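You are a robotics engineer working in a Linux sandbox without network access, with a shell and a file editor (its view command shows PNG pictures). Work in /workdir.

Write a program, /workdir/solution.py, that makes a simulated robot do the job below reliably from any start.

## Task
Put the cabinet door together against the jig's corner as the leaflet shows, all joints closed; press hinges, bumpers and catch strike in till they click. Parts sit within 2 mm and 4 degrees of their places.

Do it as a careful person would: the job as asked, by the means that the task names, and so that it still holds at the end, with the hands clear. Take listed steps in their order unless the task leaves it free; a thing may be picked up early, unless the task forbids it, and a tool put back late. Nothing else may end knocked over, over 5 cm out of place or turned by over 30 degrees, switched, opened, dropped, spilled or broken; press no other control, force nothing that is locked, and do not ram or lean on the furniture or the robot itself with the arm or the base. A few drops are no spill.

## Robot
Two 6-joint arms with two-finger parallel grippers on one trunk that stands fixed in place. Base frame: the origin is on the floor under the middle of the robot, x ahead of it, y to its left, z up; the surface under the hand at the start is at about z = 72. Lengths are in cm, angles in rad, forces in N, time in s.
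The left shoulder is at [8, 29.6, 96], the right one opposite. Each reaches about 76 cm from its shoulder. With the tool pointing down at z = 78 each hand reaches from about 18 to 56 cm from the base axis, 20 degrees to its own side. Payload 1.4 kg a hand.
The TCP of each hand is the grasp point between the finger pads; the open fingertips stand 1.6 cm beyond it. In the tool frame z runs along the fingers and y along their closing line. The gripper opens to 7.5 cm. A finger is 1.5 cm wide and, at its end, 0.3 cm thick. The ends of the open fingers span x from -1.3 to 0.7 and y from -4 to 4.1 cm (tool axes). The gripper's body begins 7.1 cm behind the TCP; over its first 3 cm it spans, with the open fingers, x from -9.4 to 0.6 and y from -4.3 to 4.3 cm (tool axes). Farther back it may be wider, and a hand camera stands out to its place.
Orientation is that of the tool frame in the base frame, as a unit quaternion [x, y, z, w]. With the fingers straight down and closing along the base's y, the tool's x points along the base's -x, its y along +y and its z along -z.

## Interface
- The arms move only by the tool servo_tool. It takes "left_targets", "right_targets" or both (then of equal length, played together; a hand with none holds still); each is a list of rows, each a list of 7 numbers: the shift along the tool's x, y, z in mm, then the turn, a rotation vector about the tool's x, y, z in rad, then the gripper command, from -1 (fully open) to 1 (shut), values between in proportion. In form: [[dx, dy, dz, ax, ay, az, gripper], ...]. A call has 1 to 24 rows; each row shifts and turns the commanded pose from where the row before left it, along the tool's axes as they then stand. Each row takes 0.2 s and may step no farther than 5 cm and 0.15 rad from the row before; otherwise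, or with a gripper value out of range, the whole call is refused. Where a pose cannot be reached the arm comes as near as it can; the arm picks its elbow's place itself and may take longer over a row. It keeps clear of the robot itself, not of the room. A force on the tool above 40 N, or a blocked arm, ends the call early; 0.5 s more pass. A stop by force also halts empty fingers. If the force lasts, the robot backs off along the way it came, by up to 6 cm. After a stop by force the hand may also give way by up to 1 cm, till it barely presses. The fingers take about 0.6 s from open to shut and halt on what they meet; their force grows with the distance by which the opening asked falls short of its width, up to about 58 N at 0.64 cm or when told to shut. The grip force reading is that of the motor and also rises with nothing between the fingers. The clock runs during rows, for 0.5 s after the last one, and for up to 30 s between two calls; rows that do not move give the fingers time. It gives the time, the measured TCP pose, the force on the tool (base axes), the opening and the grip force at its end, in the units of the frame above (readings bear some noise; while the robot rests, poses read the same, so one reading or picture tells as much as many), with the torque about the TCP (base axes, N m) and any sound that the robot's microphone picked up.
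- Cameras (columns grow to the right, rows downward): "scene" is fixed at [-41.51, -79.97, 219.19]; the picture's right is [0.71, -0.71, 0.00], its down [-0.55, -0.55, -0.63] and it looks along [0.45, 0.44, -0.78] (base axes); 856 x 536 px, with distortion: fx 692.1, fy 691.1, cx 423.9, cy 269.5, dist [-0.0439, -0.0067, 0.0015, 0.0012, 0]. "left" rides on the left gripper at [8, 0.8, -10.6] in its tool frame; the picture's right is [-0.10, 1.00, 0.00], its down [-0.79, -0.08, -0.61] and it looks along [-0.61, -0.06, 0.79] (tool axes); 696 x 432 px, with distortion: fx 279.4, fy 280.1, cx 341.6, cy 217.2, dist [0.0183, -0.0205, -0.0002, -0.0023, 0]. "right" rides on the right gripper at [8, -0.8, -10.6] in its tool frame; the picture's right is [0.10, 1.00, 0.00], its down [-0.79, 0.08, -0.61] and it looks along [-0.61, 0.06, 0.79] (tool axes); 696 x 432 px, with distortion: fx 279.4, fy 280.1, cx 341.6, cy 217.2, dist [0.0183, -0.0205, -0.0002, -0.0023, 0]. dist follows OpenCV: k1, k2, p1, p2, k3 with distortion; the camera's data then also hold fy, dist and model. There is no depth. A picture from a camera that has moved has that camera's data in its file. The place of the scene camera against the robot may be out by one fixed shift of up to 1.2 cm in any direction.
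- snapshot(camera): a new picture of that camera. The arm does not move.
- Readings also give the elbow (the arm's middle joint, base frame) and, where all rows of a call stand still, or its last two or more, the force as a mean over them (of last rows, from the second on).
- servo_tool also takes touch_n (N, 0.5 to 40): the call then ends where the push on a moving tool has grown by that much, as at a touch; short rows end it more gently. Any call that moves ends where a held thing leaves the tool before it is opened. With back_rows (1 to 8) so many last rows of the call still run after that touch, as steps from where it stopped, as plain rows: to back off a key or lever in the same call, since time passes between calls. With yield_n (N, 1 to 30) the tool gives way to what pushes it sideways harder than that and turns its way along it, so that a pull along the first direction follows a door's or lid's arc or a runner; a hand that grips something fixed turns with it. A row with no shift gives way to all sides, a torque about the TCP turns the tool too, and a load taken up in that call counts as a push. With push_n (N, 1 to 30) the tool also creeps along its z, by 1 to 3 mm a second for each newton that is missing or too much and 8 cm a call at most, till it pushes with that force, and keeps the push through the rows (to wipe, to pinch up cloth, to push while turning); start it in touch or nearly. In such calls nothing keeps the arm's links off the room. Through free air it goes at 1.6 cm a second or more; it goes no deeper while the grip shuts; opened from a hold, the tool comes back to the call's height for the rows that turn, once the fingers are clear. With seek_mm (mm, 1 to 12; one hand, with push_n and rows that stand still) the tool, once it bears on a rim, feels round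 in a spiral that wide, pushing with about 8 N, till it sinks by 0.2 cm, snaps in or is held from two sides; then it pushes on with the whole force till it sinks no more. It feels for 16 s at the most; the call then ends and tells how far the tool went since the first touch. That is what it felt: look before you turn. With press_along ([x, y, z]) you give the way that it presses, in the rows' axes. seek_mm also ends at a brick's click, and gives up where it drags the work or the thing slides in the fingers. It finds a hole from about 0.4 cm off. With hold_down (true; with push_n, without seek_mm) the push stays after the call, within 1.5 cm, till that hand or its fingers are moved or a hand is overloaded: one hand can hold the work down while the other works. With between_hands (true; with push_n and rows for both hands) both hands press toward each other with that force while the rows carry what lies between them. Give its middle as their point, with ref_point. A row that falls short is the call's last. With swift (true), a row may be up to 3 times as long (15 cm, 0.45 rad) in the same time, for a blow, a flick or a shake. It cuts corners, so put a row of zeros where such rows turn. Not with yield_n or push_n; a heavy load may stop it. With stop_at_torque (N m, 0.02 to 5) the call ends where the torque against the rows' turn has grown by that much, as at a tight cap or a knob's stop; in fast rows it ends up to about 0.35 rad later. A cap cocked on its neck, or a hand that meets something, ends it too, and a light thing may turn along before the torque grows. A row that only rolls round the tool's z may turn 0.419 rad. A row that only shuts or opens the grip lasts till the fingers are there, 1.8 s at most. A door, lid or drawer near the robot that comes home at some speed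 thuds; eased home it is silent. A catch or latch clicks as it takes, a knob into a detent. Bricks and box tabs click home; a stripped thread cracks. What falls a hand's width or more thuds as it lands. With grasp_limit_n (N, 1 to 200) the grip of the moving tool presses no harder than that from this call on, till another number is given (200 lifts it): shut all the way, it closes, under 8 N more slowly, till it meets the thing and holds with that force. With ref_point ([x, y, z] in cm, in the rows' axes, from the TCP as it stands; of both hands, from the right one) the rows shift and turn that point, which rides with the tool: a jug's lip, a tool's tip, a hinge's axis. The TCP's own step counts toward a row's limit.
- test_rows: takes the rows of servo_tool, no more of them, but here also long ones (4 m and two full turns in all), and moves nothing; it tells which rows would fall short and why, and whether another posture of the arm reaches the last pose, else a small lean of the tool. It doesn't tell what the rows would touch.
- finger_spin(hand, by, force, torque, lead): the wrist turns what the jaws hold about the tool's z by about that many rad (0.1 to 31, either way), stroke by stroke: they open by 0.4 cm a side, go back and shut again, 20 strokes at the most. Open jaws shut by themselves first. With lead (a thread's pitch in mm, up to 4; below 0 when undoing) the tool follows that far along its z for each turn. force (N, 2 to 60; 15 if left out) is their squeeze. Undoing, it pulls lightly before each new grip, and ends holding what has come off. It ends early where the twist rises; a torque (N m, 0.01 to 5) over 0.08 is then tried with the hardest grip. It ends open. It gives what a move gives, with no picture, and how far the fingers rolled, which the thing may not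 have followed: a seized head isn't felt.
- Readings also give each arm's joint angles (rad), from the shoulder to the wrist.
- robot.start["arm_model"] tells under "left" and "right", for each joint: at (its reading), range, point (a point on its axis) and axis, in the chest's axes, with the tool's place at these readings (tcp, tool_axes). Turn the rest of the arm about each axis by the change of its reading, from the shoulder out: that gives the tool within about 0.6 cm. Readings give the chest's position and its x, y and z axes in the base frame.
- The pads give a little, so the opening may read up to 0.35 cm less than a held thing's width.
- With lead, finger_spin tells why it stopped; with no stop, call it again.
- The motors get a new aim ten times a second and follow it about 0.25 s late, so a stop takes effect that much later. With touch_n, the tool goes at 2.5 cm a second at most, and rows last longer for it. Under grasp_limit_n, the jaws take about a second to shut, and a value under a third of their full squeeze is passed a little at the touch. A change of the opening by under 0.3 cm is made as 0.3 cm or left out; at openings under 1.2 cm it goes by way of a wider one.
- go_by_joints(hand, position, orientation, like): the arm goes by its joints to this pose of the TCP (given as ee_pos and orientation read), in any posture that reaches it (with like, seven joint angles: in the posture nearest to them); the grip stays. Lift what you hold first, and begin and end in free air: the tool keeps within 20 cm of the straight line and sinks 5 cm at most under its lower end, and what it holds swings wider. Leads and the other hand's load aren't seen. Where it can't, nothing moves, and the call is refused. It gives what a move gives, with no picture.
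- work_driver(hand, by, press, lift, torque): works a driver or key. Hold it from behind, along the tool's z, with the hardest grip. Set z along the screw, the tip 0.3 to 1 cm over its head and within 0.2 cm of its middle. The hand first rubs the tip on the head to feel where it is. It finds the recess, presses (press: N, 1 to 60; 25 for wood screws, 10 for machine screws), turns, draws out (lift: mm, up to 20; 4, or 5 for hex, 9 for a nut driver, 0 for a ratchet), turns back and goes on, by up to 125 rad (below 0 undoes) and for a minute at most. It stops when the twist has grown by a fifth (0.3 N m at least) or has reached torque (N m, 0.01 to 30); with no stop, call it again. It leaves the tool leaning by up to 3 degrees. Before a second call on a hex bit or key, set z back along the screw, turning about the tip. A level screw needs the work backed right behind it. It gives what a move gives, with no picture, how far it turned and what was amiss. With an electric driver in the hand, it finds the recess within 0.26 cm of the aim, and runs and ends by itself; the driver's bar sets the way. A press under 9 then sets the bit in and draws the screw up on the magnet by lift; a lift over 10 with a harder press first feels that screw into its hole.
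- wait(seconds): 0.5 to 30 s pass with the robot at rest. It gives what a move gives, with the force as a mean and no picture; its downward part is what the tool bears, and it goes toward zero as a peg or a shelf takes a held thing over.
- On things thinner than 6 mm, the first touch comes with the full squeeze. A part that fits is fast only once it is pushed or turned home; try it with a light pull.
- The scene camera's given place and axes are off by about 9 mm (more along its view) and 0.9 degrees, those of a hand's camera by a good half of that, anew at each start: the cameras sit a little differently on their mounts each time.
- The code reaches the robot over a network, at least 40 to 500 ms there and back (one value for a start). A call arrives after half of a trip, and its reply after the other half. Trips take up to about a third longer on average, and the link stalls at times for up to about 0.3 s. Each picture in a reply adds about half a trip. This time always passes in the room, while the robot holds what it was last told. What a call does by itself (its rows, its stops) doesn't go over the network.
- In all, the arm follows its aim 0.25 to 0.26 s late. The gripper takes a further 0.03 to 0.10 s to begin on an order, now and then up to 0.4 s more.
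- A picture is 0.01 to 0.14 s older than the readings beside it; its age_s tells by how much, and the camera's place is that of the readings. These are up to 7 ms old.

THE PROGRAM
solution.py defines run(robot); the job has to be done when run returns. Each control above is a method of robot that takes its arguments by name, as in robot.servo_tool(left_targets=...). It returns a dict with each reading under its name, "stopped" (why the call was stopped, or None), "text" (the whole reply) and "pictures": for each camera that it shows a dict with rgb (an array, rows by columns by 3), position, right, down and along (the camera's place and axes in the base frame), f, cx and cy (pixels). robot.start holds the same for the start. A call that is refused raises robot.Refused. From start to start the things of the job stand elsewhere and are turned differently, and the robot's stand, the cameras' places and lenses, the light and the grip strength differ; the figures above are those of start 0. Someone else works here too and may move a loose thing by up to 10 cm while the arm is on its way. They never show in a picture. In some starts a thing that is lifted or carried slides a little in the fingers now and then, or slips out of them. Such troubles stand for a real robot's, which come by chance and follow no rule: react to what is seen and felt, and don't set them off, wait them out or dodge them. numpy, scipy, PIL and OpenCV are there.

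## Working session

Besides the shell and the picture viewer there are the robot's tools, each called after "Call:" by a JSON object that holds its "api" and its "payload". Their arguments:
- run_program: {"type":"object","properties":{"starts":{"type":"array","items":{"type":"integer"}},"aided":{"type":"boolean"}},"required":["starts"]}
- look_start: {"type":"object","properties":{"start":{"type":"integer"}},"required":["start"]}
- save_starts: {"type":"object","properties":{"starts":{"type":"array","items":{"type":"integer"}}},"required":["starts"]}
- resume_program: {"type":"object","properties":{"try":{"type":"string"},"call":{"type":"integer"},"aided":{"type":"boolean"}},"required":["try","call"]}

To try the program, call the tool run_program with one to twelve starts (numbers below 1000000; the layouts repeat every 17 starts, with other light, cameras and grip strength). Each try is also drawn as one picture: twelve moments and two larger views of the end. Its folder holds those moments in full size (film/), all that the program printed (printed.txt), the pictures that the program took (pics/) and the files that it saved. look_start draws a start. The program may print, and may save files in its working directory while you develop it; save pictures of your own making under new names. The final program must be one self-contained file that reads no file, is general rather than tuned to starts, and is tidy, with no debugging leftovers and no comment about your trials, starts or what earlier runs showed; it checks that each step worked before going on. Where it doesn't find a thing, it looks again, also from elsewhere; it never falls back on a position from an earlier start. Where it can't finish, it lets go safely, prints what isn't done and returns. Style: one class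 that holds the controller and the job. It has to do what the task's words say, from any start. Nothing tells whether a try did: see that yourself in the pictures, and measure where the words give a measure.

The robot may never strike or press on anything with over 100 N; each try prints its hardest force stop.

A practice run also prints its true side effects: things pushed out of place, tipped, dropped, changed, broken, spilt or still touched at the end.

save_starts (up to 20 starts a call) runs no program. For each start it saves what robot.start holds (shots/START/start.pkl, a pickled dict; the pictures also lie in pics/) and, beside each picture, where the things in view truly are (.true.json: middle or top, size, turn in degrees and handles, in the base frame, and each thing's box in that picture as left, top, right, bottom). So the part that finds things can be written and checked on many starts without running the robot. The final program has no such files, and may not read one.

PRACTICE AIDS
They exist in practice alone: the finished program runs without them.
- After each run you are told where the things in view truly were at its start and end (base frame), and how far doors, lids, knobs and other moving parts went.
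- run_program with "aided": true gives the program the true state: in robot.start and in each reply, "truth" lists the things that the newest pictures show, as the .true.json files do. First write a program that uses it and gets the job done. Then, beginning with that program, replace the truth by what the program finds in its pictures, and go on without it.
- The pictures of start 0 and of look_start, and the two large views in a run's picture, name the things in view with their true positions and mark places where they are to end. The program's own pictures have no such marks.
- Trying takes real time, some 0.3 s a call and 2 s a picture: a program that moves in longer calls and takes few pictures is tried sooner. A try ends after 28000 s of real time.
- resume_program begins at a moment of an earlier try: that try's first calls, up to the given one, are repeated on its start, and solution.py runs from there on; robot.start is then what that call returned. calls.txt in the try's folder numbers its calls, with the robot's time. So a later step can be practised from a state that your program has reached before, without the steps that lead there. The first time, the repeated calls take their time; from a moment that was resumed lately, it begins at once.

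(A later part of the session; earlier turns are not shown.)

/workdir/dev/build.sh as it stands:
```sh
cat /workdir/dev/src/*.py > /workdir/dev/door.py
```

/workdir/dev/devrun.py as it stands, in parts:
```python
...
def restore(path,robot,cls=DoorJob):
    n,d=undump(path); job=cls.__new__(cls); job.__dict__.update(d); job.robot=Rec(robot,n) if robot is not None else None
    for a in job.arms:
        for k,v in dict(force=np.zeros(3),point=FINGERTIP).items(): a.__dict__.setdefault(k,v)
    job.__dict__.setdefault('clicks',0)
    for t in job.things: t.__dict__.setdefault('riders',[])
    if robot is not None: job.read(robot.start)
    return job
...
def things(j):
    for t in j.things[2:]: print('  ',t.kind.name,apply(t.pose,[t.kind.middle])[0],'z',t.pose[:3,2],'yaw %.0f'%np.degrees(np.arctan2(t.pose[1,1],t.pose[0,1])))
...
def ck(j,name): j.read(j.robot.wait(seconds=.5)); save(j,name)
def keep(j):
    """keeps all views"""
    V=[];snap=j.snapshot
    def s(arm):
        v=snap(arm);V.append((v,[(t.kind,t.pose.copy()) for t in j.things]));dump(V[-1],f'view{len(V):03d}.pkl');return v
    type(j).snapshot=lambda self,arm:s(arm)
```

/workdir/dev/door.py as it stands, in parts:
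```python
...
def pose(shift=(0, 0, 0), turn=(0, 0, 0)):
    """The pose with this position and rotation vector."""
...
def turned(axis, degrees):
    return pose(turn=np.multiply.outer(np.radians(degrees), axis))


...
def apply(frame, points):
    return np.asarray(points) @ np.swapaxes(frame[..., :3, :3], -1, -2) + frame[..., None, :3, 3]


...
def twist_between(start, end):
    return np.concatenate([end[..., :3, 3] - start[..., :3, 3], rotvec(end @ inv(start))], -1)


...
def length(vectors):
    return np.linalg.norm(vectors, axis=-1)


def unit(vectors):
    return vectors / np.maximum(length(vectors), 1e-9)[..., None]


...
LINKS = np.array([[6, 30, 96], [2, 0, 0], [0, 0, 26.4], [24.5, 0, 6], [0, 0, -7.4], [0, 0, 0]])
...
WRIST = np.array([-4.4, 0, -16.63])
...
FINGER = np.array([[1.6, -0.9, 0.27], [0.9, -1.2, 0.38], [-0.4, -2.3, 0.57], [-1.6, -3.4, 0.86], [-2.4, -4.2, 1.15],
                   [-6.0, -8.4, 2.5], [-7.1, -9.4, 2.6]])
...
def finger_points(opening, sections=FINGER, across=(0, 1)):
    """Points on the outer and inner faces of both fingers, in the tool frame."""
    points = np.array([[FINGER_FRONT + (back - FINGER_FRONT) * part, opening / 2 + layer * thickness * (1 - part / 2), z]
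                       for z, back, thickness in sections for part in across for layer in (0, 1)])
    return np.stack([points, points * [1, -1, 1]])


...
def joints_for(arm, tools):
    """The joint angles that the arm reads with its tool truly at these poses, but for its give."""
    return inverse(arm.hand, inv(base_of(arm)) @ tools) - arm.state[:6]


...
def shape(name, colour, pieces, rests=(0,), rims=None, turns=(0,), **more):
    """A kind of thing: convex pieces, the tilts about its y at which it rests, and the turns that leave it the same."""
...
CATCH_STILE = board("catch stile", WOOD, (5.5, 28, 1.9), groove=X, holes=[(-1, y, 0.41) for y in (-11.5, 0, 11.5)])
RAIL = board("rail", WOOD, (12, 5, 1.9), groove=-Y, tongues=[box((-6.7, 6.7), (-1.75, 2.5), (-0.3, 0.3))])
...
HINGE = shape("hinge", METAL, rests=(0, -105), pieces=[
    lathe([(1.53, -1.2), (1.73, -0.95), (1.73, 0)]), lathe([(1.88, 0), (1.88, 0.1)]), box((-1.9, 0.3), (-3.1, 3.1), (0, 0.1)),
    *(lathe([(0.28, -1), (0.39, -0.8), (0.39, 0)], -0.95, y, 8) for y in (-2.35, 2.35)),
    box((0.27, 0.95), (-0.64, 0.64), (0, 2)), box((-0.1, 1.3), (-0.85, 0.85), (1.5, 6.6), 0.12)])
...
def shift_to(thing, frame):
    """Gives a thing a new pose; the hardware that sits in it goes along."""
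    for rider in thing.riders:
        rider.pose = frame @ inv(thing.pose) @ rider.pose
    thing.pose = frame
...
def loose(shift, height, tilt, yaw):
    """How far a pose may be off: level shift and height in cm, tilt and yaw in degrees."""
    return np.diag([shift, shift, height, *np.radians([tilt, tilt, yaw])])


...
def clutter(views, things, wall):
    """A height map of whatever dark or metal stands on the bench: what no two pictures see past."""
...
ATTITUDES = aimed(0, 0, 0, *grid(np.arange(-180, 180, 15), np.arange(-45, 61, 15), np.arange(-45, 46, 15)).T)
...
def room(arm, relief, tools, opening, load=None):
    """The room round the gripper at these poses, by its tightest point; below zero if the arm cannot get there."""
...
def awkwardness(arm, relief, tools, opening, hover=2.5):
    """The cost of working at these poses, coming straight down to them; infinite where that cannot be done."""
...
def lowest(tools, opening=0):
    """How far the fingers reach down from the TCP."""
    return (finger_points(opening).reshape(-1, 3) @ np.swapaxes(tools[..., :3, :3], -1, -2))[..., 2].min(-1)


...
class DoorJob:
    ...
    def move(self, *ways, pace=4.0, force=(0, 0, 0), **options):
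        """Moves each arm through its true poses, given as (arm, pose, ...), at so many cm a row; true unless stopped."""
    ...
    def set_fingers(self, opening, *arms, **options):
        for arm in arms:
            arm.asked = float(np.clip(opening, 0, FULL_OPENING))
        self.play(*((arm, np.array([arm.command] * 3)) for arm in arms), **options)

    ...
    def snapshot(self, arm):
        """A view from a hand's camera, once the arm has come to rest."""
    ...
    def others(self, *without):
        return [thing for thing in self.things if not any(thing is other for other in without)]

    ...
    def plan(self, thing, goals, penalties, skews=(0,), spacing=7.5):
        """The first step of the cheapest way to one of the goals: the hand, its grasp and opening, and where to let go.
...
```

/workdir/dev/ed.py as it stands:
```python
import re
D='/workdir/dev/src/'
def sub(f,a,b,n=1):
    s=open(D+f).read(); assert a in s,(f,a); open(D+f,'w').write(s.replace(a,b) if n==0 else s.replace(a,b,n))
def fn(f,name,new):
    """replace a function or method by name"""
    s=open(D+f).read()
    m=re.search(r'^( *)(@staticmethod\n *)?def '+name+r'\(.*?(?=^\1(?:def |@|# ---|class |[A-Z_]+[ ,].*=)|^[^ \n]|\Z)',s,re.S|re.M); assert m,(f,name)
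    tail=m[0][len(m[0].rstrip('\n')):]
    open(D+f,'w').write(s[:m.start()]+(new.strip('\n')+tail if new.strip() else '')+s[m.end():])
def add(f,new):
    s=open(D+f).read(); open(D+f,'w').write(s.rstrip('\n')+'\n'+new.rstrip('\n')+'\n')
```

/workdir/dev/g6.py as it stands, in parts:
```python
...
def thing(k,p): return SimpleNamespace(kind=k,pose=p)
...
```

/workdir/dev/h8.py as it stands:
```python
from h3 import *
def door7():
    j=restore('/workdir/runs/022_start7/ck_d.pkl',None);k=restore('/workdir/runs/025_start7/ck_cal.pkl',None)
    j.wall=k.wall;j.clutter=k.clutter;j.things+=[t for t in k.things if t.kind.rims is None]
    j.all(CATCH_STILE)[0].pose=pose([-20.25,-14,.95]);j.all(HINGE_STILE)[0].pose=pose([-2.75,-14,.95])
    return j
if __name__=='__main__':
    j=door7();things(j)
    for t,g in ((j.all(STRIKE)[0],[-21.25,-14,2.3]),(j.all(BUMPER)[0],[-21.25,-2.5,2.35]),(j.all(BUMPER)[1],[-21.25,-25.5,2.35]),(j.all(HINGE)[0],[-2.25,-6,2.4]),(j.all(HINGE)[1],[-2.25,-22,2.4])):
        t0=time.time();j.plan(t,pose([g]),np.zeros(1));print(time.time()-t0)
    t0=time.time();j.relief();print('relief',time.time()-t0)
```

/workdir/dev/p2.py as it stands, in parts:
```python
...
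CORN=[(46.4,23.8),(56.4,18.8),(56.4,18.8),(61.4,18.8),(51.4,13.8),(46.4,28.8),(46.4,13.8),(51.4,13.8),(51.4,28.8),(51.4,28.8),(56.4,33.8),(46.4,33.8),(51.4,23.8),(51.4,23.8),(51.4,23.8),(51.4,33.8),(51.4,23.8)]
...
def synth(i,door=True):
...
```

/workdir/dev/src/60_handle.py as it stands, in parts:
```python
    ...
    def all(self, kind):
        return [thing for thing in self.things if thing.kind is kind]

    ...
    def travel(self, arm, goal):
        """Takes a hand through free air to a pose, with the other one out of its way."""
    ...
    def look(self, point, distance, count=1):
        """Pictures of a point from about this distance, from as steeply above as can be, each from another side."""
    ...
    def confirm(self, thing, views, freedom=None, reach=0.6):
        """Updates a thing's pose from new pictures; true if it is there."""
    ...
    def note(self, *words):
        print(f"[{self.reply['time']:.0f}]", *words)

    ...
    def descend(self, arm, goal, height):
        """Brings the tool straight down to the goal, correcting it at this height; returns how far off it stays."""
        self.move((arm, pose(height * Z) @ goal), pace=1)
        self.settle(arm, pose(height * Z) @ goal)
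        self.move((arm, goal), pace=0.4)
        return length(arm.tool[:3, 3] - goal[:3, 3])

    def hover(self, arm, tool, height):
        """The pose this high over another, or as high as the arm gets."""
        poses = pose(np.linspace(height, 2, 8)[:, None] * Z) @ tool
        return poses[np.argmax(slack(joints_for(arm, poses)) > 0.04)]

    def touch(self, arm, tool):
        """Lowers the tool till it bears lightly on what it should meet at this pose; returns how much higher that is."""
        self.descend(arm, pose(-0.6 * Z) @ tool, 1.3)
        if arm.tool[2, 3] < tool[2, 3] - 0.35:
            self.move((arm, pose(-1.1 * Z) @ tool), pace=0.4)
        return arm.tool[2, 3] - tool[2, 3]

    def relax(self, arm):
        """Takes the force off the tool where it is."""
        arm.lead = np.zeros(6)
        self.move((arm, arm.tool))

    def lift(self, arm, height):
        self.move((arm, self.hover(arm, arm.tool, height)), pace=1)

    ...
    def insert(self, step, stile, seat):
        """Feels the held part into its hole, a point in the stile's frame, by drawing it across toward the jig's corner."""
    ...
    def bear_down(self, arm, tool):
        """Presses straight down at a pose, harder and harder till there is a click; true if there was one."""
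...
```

View /workdir/v/a.png

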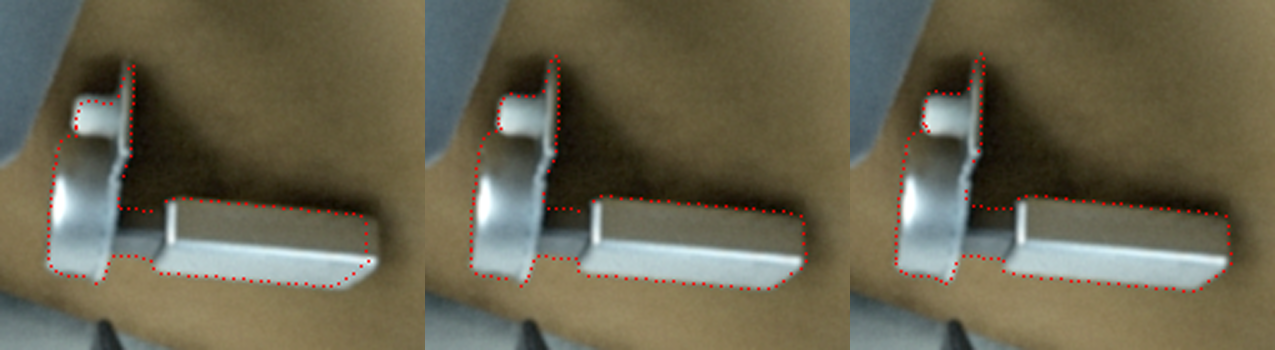

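```bash
cd /workdir/dev; cat > p4.py <<'EOF'
from p2 import *
DoorJob.note=lambda s,*w:print('  ',*w[1:])
R=[(HINGE_STILE,[[-7.5,-14.6,1.57]],0,[-2.75,-14,.95]),(RAIL,[[-12.7,-3.5,.95]],0,[-11.5,-2.5,.95]),(PLANK,[[-9,-15.3,.92]],0,[-7.1,-14,.92]),(PLANK,[[-13,-15.3,.92]],0,[-11.5,-14,.92]),
(PLANK,[[-16.2,-16.9,.92]],0,[-15.9,-14,.92]),(RAIL,[[-12.7,-27.2,.95]],180,[-11.5,-25.5,.95]),(CATCH_STILE,[[-21.8,-14.5,.95]],0,[-20.25,-14,.95])]
for i in map(int,sys.argv[1:]):
    j=synth(i,False);print('layout',i,CORN[i]); j.clutter[(j.clutter<4)]=BENCH
    for t in j.things:
        if t.kind.rims is None and -27<t.pose[0,3]<2 and t.pose[1,3]>-31: j.things=j.others(t)
    used=[]
    for k,rel,yaw,g in R:
        t=[t for t in j.all(k) if not any(t is u for u in used)][0];used.append(t);t0=time.time()
        print(k.name,t.pose[:3,3].round(1),'%.0f'%np.degrees(np.arctan2(t.pose[1,0],t.pose[0,0])))
        for _ in range(3):
            s=j.plan(t,pose(rel)@turned(Z,yaw),np.zeros(len(rel)))
            if s is None: print('   FAIL');break
            t.pose=s.release
            if s.last: break
        t.pose=pose(g)@turned(Z,yaw)
EOF
(python3 p4.py 0 1 2 3 4 5 6 7 > o1.txt &  python3 p4.py 8 9 10 11 12 13 14 15 16 > o2.txt; wait); cat o1.txt o2.txt | grep -E -B1 "FAIL|stage|layout| [1-9][0-9]\.[0-9] =" | grep -v '^--' | cut -c1-130
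```

```text
layout 0 (46.4, 23.8)
plank [-14.7 -51.4   0.7] 94
   plank r 10.5 = 4.2+4.3+2.0+0.0 GOAL [-16.2 -16.9   0.9] 1.0 z [-0.13 -0.01 -0.99] [-0.   -0.13 -0.99] cam 0.1 0.1 w 4.4 0.6 
catch stile [-14.8   4.4   0.4] 90
   FAIL
layout 1 (56.4, 18.8)
rail [ 1.2 26.4  0.4] -79
   FAIL
   catch stile l 3.9 = 1.1+1.6+1.2+0.0 GOAL [-21.8 -14.5   1. ] 1.0 z [ 0.  0. -1.] [-0. -0. -1.] cam -0.0 -0.0 w 5.5 1.9 
layout 2 (56.4, 18.8)
   catch stile l 3.9 = 1.1+1.6+1.2+0.0 GOAL [-21.8 -14.5   1. ] 1.0 z [ 0. -0. -1.] [-0. -0. -1.] cam -0.0 -0.0 w 5.5 1.1 
layout 3 (61.4, 18.8)
   catch stile l 3.9 = 1.1+1.6+1.1+0.0 GOAL [-21.8 -14.5   1. ] 1.0 z [ 0.  0. -1.] [-0. -0. -1.] cam -0.0 -0.0 w 5.5 1.9 
layout 4 (51.4, 13.8)
   catch stile l 4.6 = 1.1+0.9+2.6+0.0 GOAL [-21.8 -14.5   1. ] 1.0 z [ 0.26 -0.01 -0.97] [-0.   -0.26 -0.97] cam -0.3 -0.3 w 5.5 
layout 5 (46.4, 28.8)
rail [-14.8  26.9   0.4] -94
   rail l 15.0 = 1.1+0.7+1.2+12.0 stage [-14.   17.5   0.3] 1.0 z [ 0.  0. -1.] [-0.  0. -1.] cam -0.0 -0.0 w 5.0 1.9 
rail [ 3.8 25.8  0.4] 79
   rail l 14.5 = 1.1+0.9+1.2+11.2 stage [-14.   17.5   0.3] 1.0 z [ 0.05  0.25 -0.97] [-0.13  0.22 -0.97] cam -0.3 -0.3 w 5.0 1.9 
   catch stile l 4.7 = 1.9+1.4+1.3+0.0 GOAL [-21.8 -14.5   1. ] 1.0 z [-0.5   0.03 -0.87] [-0.   -0.5  -0.87] cam 0.5 0.5 w 5.5 1.
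layout 6 (46.4, 13.8)
hinge stile [-15.2  15.4   0.4] -89
   hinge stile l 15.8 = 1.1+2.2+1.2+11.3 stage [-21.5  25.    0.3] 1.0 z [-0.13 -0.   -0.99] [-0.   -0.13 -0.99] cam 0.1 0.1 w 5.5
rail [ 6.6 19.8  0.4] -26
   rail l 16.4 = 1.1+0.8+1.2+13.3 stage [-16.5  17.5   0.3] 1.0 z [ 0.12 -0.06 -0.99] [-0.   -0.13 -0.99] cam -0.1 -0.1 w 5.0 1.9 
   catch stile l 6.2 = 2.1+1.7+2.4+0.0 GOAL [-21.8 -14.5   1. ] 1.0 z [ 0.13  0.01 -0.99] [-0.   -0.13 -0.99] cam -0.1 -0.1 w 5.5 
layout 7 (51.4, 13.8)
   catch stile r 9.4 = 4.2+3.0+2.2+0.0 GOAL [-21.8 -14.5   1. ] 1.0 z [ 0.71  0.01 -0.71] [ 0.    0.71 -0.71] cam -0.7 -0.7 w 5.5 
layout 8 (51.4, 28.8)
rail [-17.2  25.8   0.4] -93
   rail l 15.0 = 1.1+0.7+1.2+12.0 stage [-16.5  20.    0.3] 1.0 z [ 0.  0. -1.] [-0.  0. -1.] cam -0.0 -0.0 w 5.0 1.9 
plank [-15.2 -44.7   0.7] 92
   plank l 12.3 = 6.6+4.3+1.4+0.0 GOAL [-16.2 -16.9   0.9] 1.0 z [ 0.13  0.   -0.99] [ 0.    0.13 -0.99] cam 0.1 0.1 w 4.4 1.1 
   catch stile l 4.6 = 1.6+1.1+1.9+0.0 GOAL [-21.8 -14.5   1. ] 1.0 z [-0.38 -0.03 -0.92] [-0.   -0.38 -0.92] cam 0.4 0.4 w 5.5 1.
layout 9 (51.4, 28.8)
rail [-17.6  26.6   0.4] -98
   rail l 15.0 = 1.1+0.7+1.2+12.0 stage [-16.5  17.5   0.3] 1.0 z [ 0.  0. -1.] [ 0. -0. -1.] cam -0.0 -0.0 w 5.0 1.9 
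plank [-13.6 -43.4   0.7] 93
   plank r 10.0 = 4.1+4.3+1.5+0.0 GOAL [-16.2 -16.9   0.9] 1.0 z [ 0.13  0.01 -0.99] [ 0.    0.13 -0.99] cam -0.1 -0.1 w 4.4 0.6 
rail [13.1 23.   0.4] -78
   FAIL
   catch stile l 3.8 = 1.1+1.6+1.1+0.0 GOAL [-21.8 -14.5   1. ] 1.0 z [ 0. -0. -1.] [-0. -0. -1.] cam -0.0 -0.0 w 5.5 1.9 
layout 10 (56.4, 33.8)
rail [-19.8  26.9   0.4] -86
   rail l 15.0 = 1.1+0.7+1.2+12.0 stage [-16.5  17.5   0.3] 1.0 z [-0.  0. -1.] [ 0. -0. -1.] cam -0.0 -0.0 w 5.0 1.9 
plank [-14.2 -51.6   0.7] 91
   plank l 10.8 = 4.5+5.0+1.3+0.0 GOAL [-16.2 -16.9   0.9] 1.0 z [ 0.38  0.01 -0.92] [ 0.    0.38 -0.92] cam 0.4 0.4 w 4.4 1.9 
   catch stile l 3.8 = 1.1+1.6+1.1+0.0 GOAL [-21.8 -14.5   1. ] 1.0 z [ 0.  0. -1.] [-0. -0. -1.] cam -0.0 -0.0 w 5.5 1.9 
layout 11 (46.4, 33.8)
rail [-18.8  25.4   0.4] -91
   rail l 15.0 = 1.1+0.7+1.1+12.0 stage [-6.5 20.   0.3] 1.0 z [ 0.  0. -1.] [-0.  0. -1.] cam -0.0 -0.0 w 5.0 1.9 
plank [-16.7 -54.8   0.4] 96
   plank l 12.2 = 8.0+2.7+1.4+0.0 GOAL [ -9.  -15.3   0.9] 1.0 z [ 0.38  0.04 -0.92] [ 0.    0.38 -0.92] cam 0.4 0.4 w 4.4 1.9 
   catch stile l 3.9 = 1.1+1.6+1.2+0.0 GOAL [-21.8 -14.5   1. ] 1.0 z [ 0.  0. -1.] [-0. -0. -1.] cam -0.0 -0.0 w 5.5 1.1 
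layout 12 (51.4, 23.8)
rail [ 2.  24.2  0.4] 74
   rail l 15.2 = 1.1+0.9+1.2+12.0 stage [-16.5  17.5   0.3] 1.0 z [ 0.07  0.25 -0.97] [ 0.13 -0.22 -0.97] cam -0.3 -0.3 w 5.0 1.9 
   catch stile l 4.7 = 1.1+2.4+1.2+0.0 GOAL [-21.8 -14.5   1. ] 1.0 z [-0.13  0.   -0.99] [ 0.    0.13 -0.99] cam 0.1 0.1 w 5.5 1.
layout 13 (51.4, 23.8)
   catch stile l 3.9 = 1.1+1.6+1.2+0.0 GOAL [-21.8 -14.5   1. ] 1.0 z [ 0. -0. -1.] [-0. -0. -1.] cam -0.0 -0.0 w 5.5 1.9 
layout 14 (51.4, 23.8)
rail [ 8.4 26.4  0.4] -78
   FAIL
   catch stile l 3.9 = 1.1+1.6+1.2+0.0 GOAL [-21.8 -14.5   1. ] 1.0 z [ 0.  0. -1.] [-0. -0. -1.] cam -0.0 -0.0 w 5.5 1.1 
layout 15 (51.4, 33.8)
rail [-21.4  25.6   0.4] -98
   rail l 15.0 = 1.1+0.7+1.2+12.0 stage [-16.5  17.5   0.3] 1.0 z [ 0.  0. -1.] [ 0. -0. -1.] cam -0.0 -0.0 w 5.0 1.9 
rail [-0.5 26.9  0.4] 77
   rail l 14.8 = 1.2+1.1+1.2+11.3 stage [-21.5  25.    0.3] 1.0 z [ 0.09  0.37 -0.92] [ 0.33 -0.19 -0.92] cam -0.4 -0.4 w 5.0 1.1 
   catch stile l 3.9 = 1.1+1.6+1.1+0.0 GOAL [-21.8 -14.5   1. ] 1.0 z [ 0.  0. -1.] [-0. -0. -1.] cam -0.0 -0.0 w 5.5 1.9 
layout 16 (51.4, 23.8)
rail [-20.7  26.    0.4] -101
   rail l 15.0 = 1.1+0.7+1.1+12.0 stage [-16.5  20.    0.3] 1.0 z [ 0.  0. -1.] [ 0. -0. -1.] cam -0.0 -0.0 w 5.0 1.9 
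rail [10.4 21.8  0.4] -118
   FAIL
```

```bash
cd /workdir/dev; cat > e.py <<'EOF'
from ed import *
f='60_handle.py'
fn(f,'press','''
    def fingertips_on(self, thing, *spots):
        """The hand that can best bear down on each of these spots of a thing, and its pose with the fingertips at the origin."""
        tips = apply(ATTITUDES, finger_points(0, FINGER[:1], np.linspace(0, 1, 5)).reshape(-1, 3))
        weights = np.exp(-4 * (tips[..., 2:] - tips[..., 2:].min(1, keepdims=True)))
        pads = (tips * weights).sum(1) / weights.sum(1) * (X + Y) + np.outer(lowest(ATTITUDES), Z)
        bases, relief = pose(-pads) @ ATTITUDES, self.relief(thing)
        tools = pose(spots)[:, None] @ bases
        levers = length(apply(bases, [WRIST + LINKS[4]])[:, 0, :2])
        costs = [(awkwardness(arm, relief, tools, 0) + 9 * (room(arm, relief - 9, pose([-1, 0, -5]) @ tools, 0) < 0.3)).max(0)
                 + levers + 10 * ATTITUDES[:, 2, 1] ** 2 + 3 * arm.parked + np.abs(joints_for(arm, tools[0]) - arm.joints).max(1)
                 for arm in self.arms]
        side, best = np.unravel_index(np.argmin(costs), np.shape(costs))
        self.note(" fingertips", side, ATTITUDES[best][:3, 2], np.min(costs))
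        if np.isinf(np.min(costs)):
            raise RuntimeError(f"no hand can bear down on the {thing.kind.name}")
        return self.arms[side], bases[best]

    def press(self, thing, stile):
        """Presses a piece of hardware home with the shut fingertips; true if it clicked."""
        top = [[0.6 * (thing.kind is HINGE), 0, thing.kind.points[:, 2].max() - 0.2]]
        arm, base = self.fingertips_on(thing, *apply(thing.pose, top))
        self.travel(arm, self.hover(arm, pose(apply(thing.pose, top)[0]) @ base, 3))
        self.set_fingers(3, arm)
        views = [self.snapshot(arm)]
        self.confirm(stile, views, loose(0.6, 0.4, 0, 2), 0.8)
        if not self.confirm(thing, views, loose(0.1, 0, 0, 0)):
            raise RuntimeError(f"the {thing.kind.name} isn't in its hole")
        self.set_fingers(0, arm)
        tool = pose(apply(thing.pose, top)[0]) @ base
        self.descend(arm, tool, 1)
        clicked = self.bear_down(arm, tool)
        self.relax(arm)
        self.lift(arm, 4)
        return clicked

    def drag(self, thing, shift, force=3):
        """Draws a board over the bench with the fingertips pressed on its middle."""
        top = apply(thing.pose, [thing.kind.half[2] * Z + 0.8 * X * (thing.kind is CATCH_STILE)])[0]
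        arm, base = self.fingertips_on(thing, top, top + shift)
        self.set_fingers(0, arm)
        self.travel(arm, self.hover(arm, pose(top) @ base, 3))
        self.touch(arm, pose(top) @ base)
        start = arm.tool
        self.move((arm, pose(-0.2 * Z) @ start), force=-force * Z)
        self.note(" down", twist_between(start, arm.tool))
        self.move((arm, pose(shift - 0.2 * Z) @ start), pace=0.5, force=unit(shift) - force * Z)
        self.note(" dragged", twist_between(start, arm.tool))
        self.move((arm, pose(-0.2 * Z) @ arm.tool), force=-force * Z)
        self.relax(arm)
        shift_to(thing, pose((arm.tool - start)[:3, 3] * (X + Y)) @ thing.pose)
        self.lift(arm, 4)
''')
EOF
python3 e.py; sh build.sh; cat > ../solution.py <<'EOF'
import sys; sys.path.insert(0,'/workdir/dev')
from devrun import *
def run(robot):
    j=restore('/workdir/runs/025_start7/ck_cal.pkl',robot); keep(j)
    try:
        things(j)
        r=max(j.all(RAIL),key=lambda t:t.pose[0,3])
        for t,s,f in ((r,np.array([-4.,0,0]),3),(j.all(CATCH_STILE)[0],np.array([0,1.5,0]),5)):
            j.drag(t,s,f)
            j.confirm(t,j.look(t.pose[:3,3],28),None,1.5)
    except Exception:
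        import traceback; traceback.print_exc(file=sys.stdout); ck(j,'x')
EOF
```

```text
(no output)
```

Call:
{"api": "resume_program", "payload": {"try": "025_start7", "call": 157}}

```text
start 7: the program ran to its end; ended at 278 s after 28 calls; force stops 0; side effects: none; picture: runs/034_start7/film.png
truly, at the start (base frame, cm): hinge stile middle [40.6, 30.8, 72.9], turned -1.0 degrees; catch stile middle [37.5, 21.2, 72.9], turned -179.0 degrees; door rail middle [30.2, 39.6, 72.9], turned -101.0 degrees; door rail middle [54.0, 41.6, 72.9], turned -90.0 degrees; door plank middle [34.0, -21.6, 73.2], turned 4.0 degrees; door plank middle [35.8, -28.9, 73.2], turned 4.0 degrees; door plank middle [33.3, -36.6, 73.2], turned -4.0 degrees; cup hinge middle [52.1, -35.3, 73.1], turned 18.0 degrees; cup hinge middle [59.2, -45.1, 73.1], turned 178.0 degrees; press-in bumper middle [38.7, -44.2, 72.7], turned -24.0 degrees; catch strike middle [51.4, -28.1, 72.9], turned -115.0 degrees; press-in bumper middle [65.3, -31.5, 72.7], turned -179.0 degrees; leg socket middle [32.5, -58.5, 74.0], turned -97.0 degrees; leg socket middle [41.5, -58.5, 74.0], turned -82.0 degrees; leg socket middle [32.5, -67.5, 74.0], turned -85.0 degrees; leg socket middle [41.5, -67.5, 74.0], turned -93.0 degrees
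truly, at the end (base frame, cm): hinge stile middle [40.6, 30.8, 72.9], turned -1.0 degrees; catch stile middle [33.2, 23.1, 72.9], turned -178.0 degrees; door rail middle [30.2, 39.6, 72.9], turned -101.0 degrees; door rail middle [52.0, 41.5, 72.9], turned -90.0 degrees; door plank middle [34.0, -21.6, 73.2], turned 4.0 degrees; door plank middle [35.8, -28.9, 73.2], turned 4.0 degrees; door plank middle [33.3, -36.6, 73.2], turned -4.0 degrees; cup hinge middle [52.1, -35.3, 73.1], turned 18.0 degrees; cup hinge middle [59.2, -45.1, 73.1], turned 178.0 degrees; press-in bumper middle [38.7, -44.2, 72.7], turned -24.0 degrees; catch strike middle [51.4, -28.1, 72.9], turned -115.0 degrees; press-in bumper middle [65.3, -31.5, 72.7], turned -179.0 degrees; leg socket middle [32.5, -58.5, 74.0], turned -97.0 degrees; leg socket middle [41.5, -58.5, 74.0], turned -82.0 degrees; leg socket middle [32.5, -67.5, 74.0], turned -85.0 degrees; cabinet leg middle [50.2, -49.8, 75.7], turned -90.0 degrees
   hinge stile [-11.08  16.82   0.35] z [0. 0. 1.] yaw 179
   catch stile [-14.27   7.2    0.35] z [0. 0. 1.] yaw 0
   rail [-21.35  25.57   0.35] z [0. 0. 1.] yaw 79
   rail [ 2.22 27.59  0.35] z [0. 0. 1.] yaw -90
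   plank [-18.43 -50.45   0.81] z [0.01 0.   1.  ] yaw 176
   plank [-17.69 -35.5    0.72] z [ 0.01 -0.01  1.  ] yaw 4
   plank [-15.89 -42.79   0.74] z [ 0.01 -0.    1.  ] yaw 4
   block [  5.84 -44.4    0.15] z [0. 0. 1.] yaw 90
   hinge [  7.7  -58.94   0.39] z [ 0.06  0.95 -0.3 ] yaw -3
   hinge [  0.44 -49.07   0.6 ] z [ 0.31 -0.9  -0.29] yaw -162
   bumper [-12.85 -58.1    0.03] z [-0.9   0.43  0.  ] yaw 65
   bumper [ 13.61 -45.33  -0.04] z [1.   0.02 0.  ] yaw -89
   catch strike [ -0.25 -41.95   0.41] z [0. 0. 1.] yaw 89
[224]  fingertips 0 [ 0.25  0.07 -0.97] 7.1749431244885225
[242]  down [ 0.01  0.01  0.01  0.   -0.    0.  ]
[246]  dragged [-3.32 -0.03  0.04  0.   -0.03  0.  ]
[256]   fit rail 0.94 [1.45 0.19 0.   0.   0.   0.  ] [ 0.35 27.68  0.35]
[256]  fingertips 0 [ 0.18  0.18 -0.97] 4.411153847546625
[267]  down [ 0.02  0.02  0.01  0.    0.   -0.  ]
[269]  dragged [ 0.08  0.62  0.02 -0.04 -0.   -0.01]
[278]   fit catch stile 0.14 [ 0.49 -0.27  0.    0.    0.    0.05] [-13.54   7.44   0.35]
```

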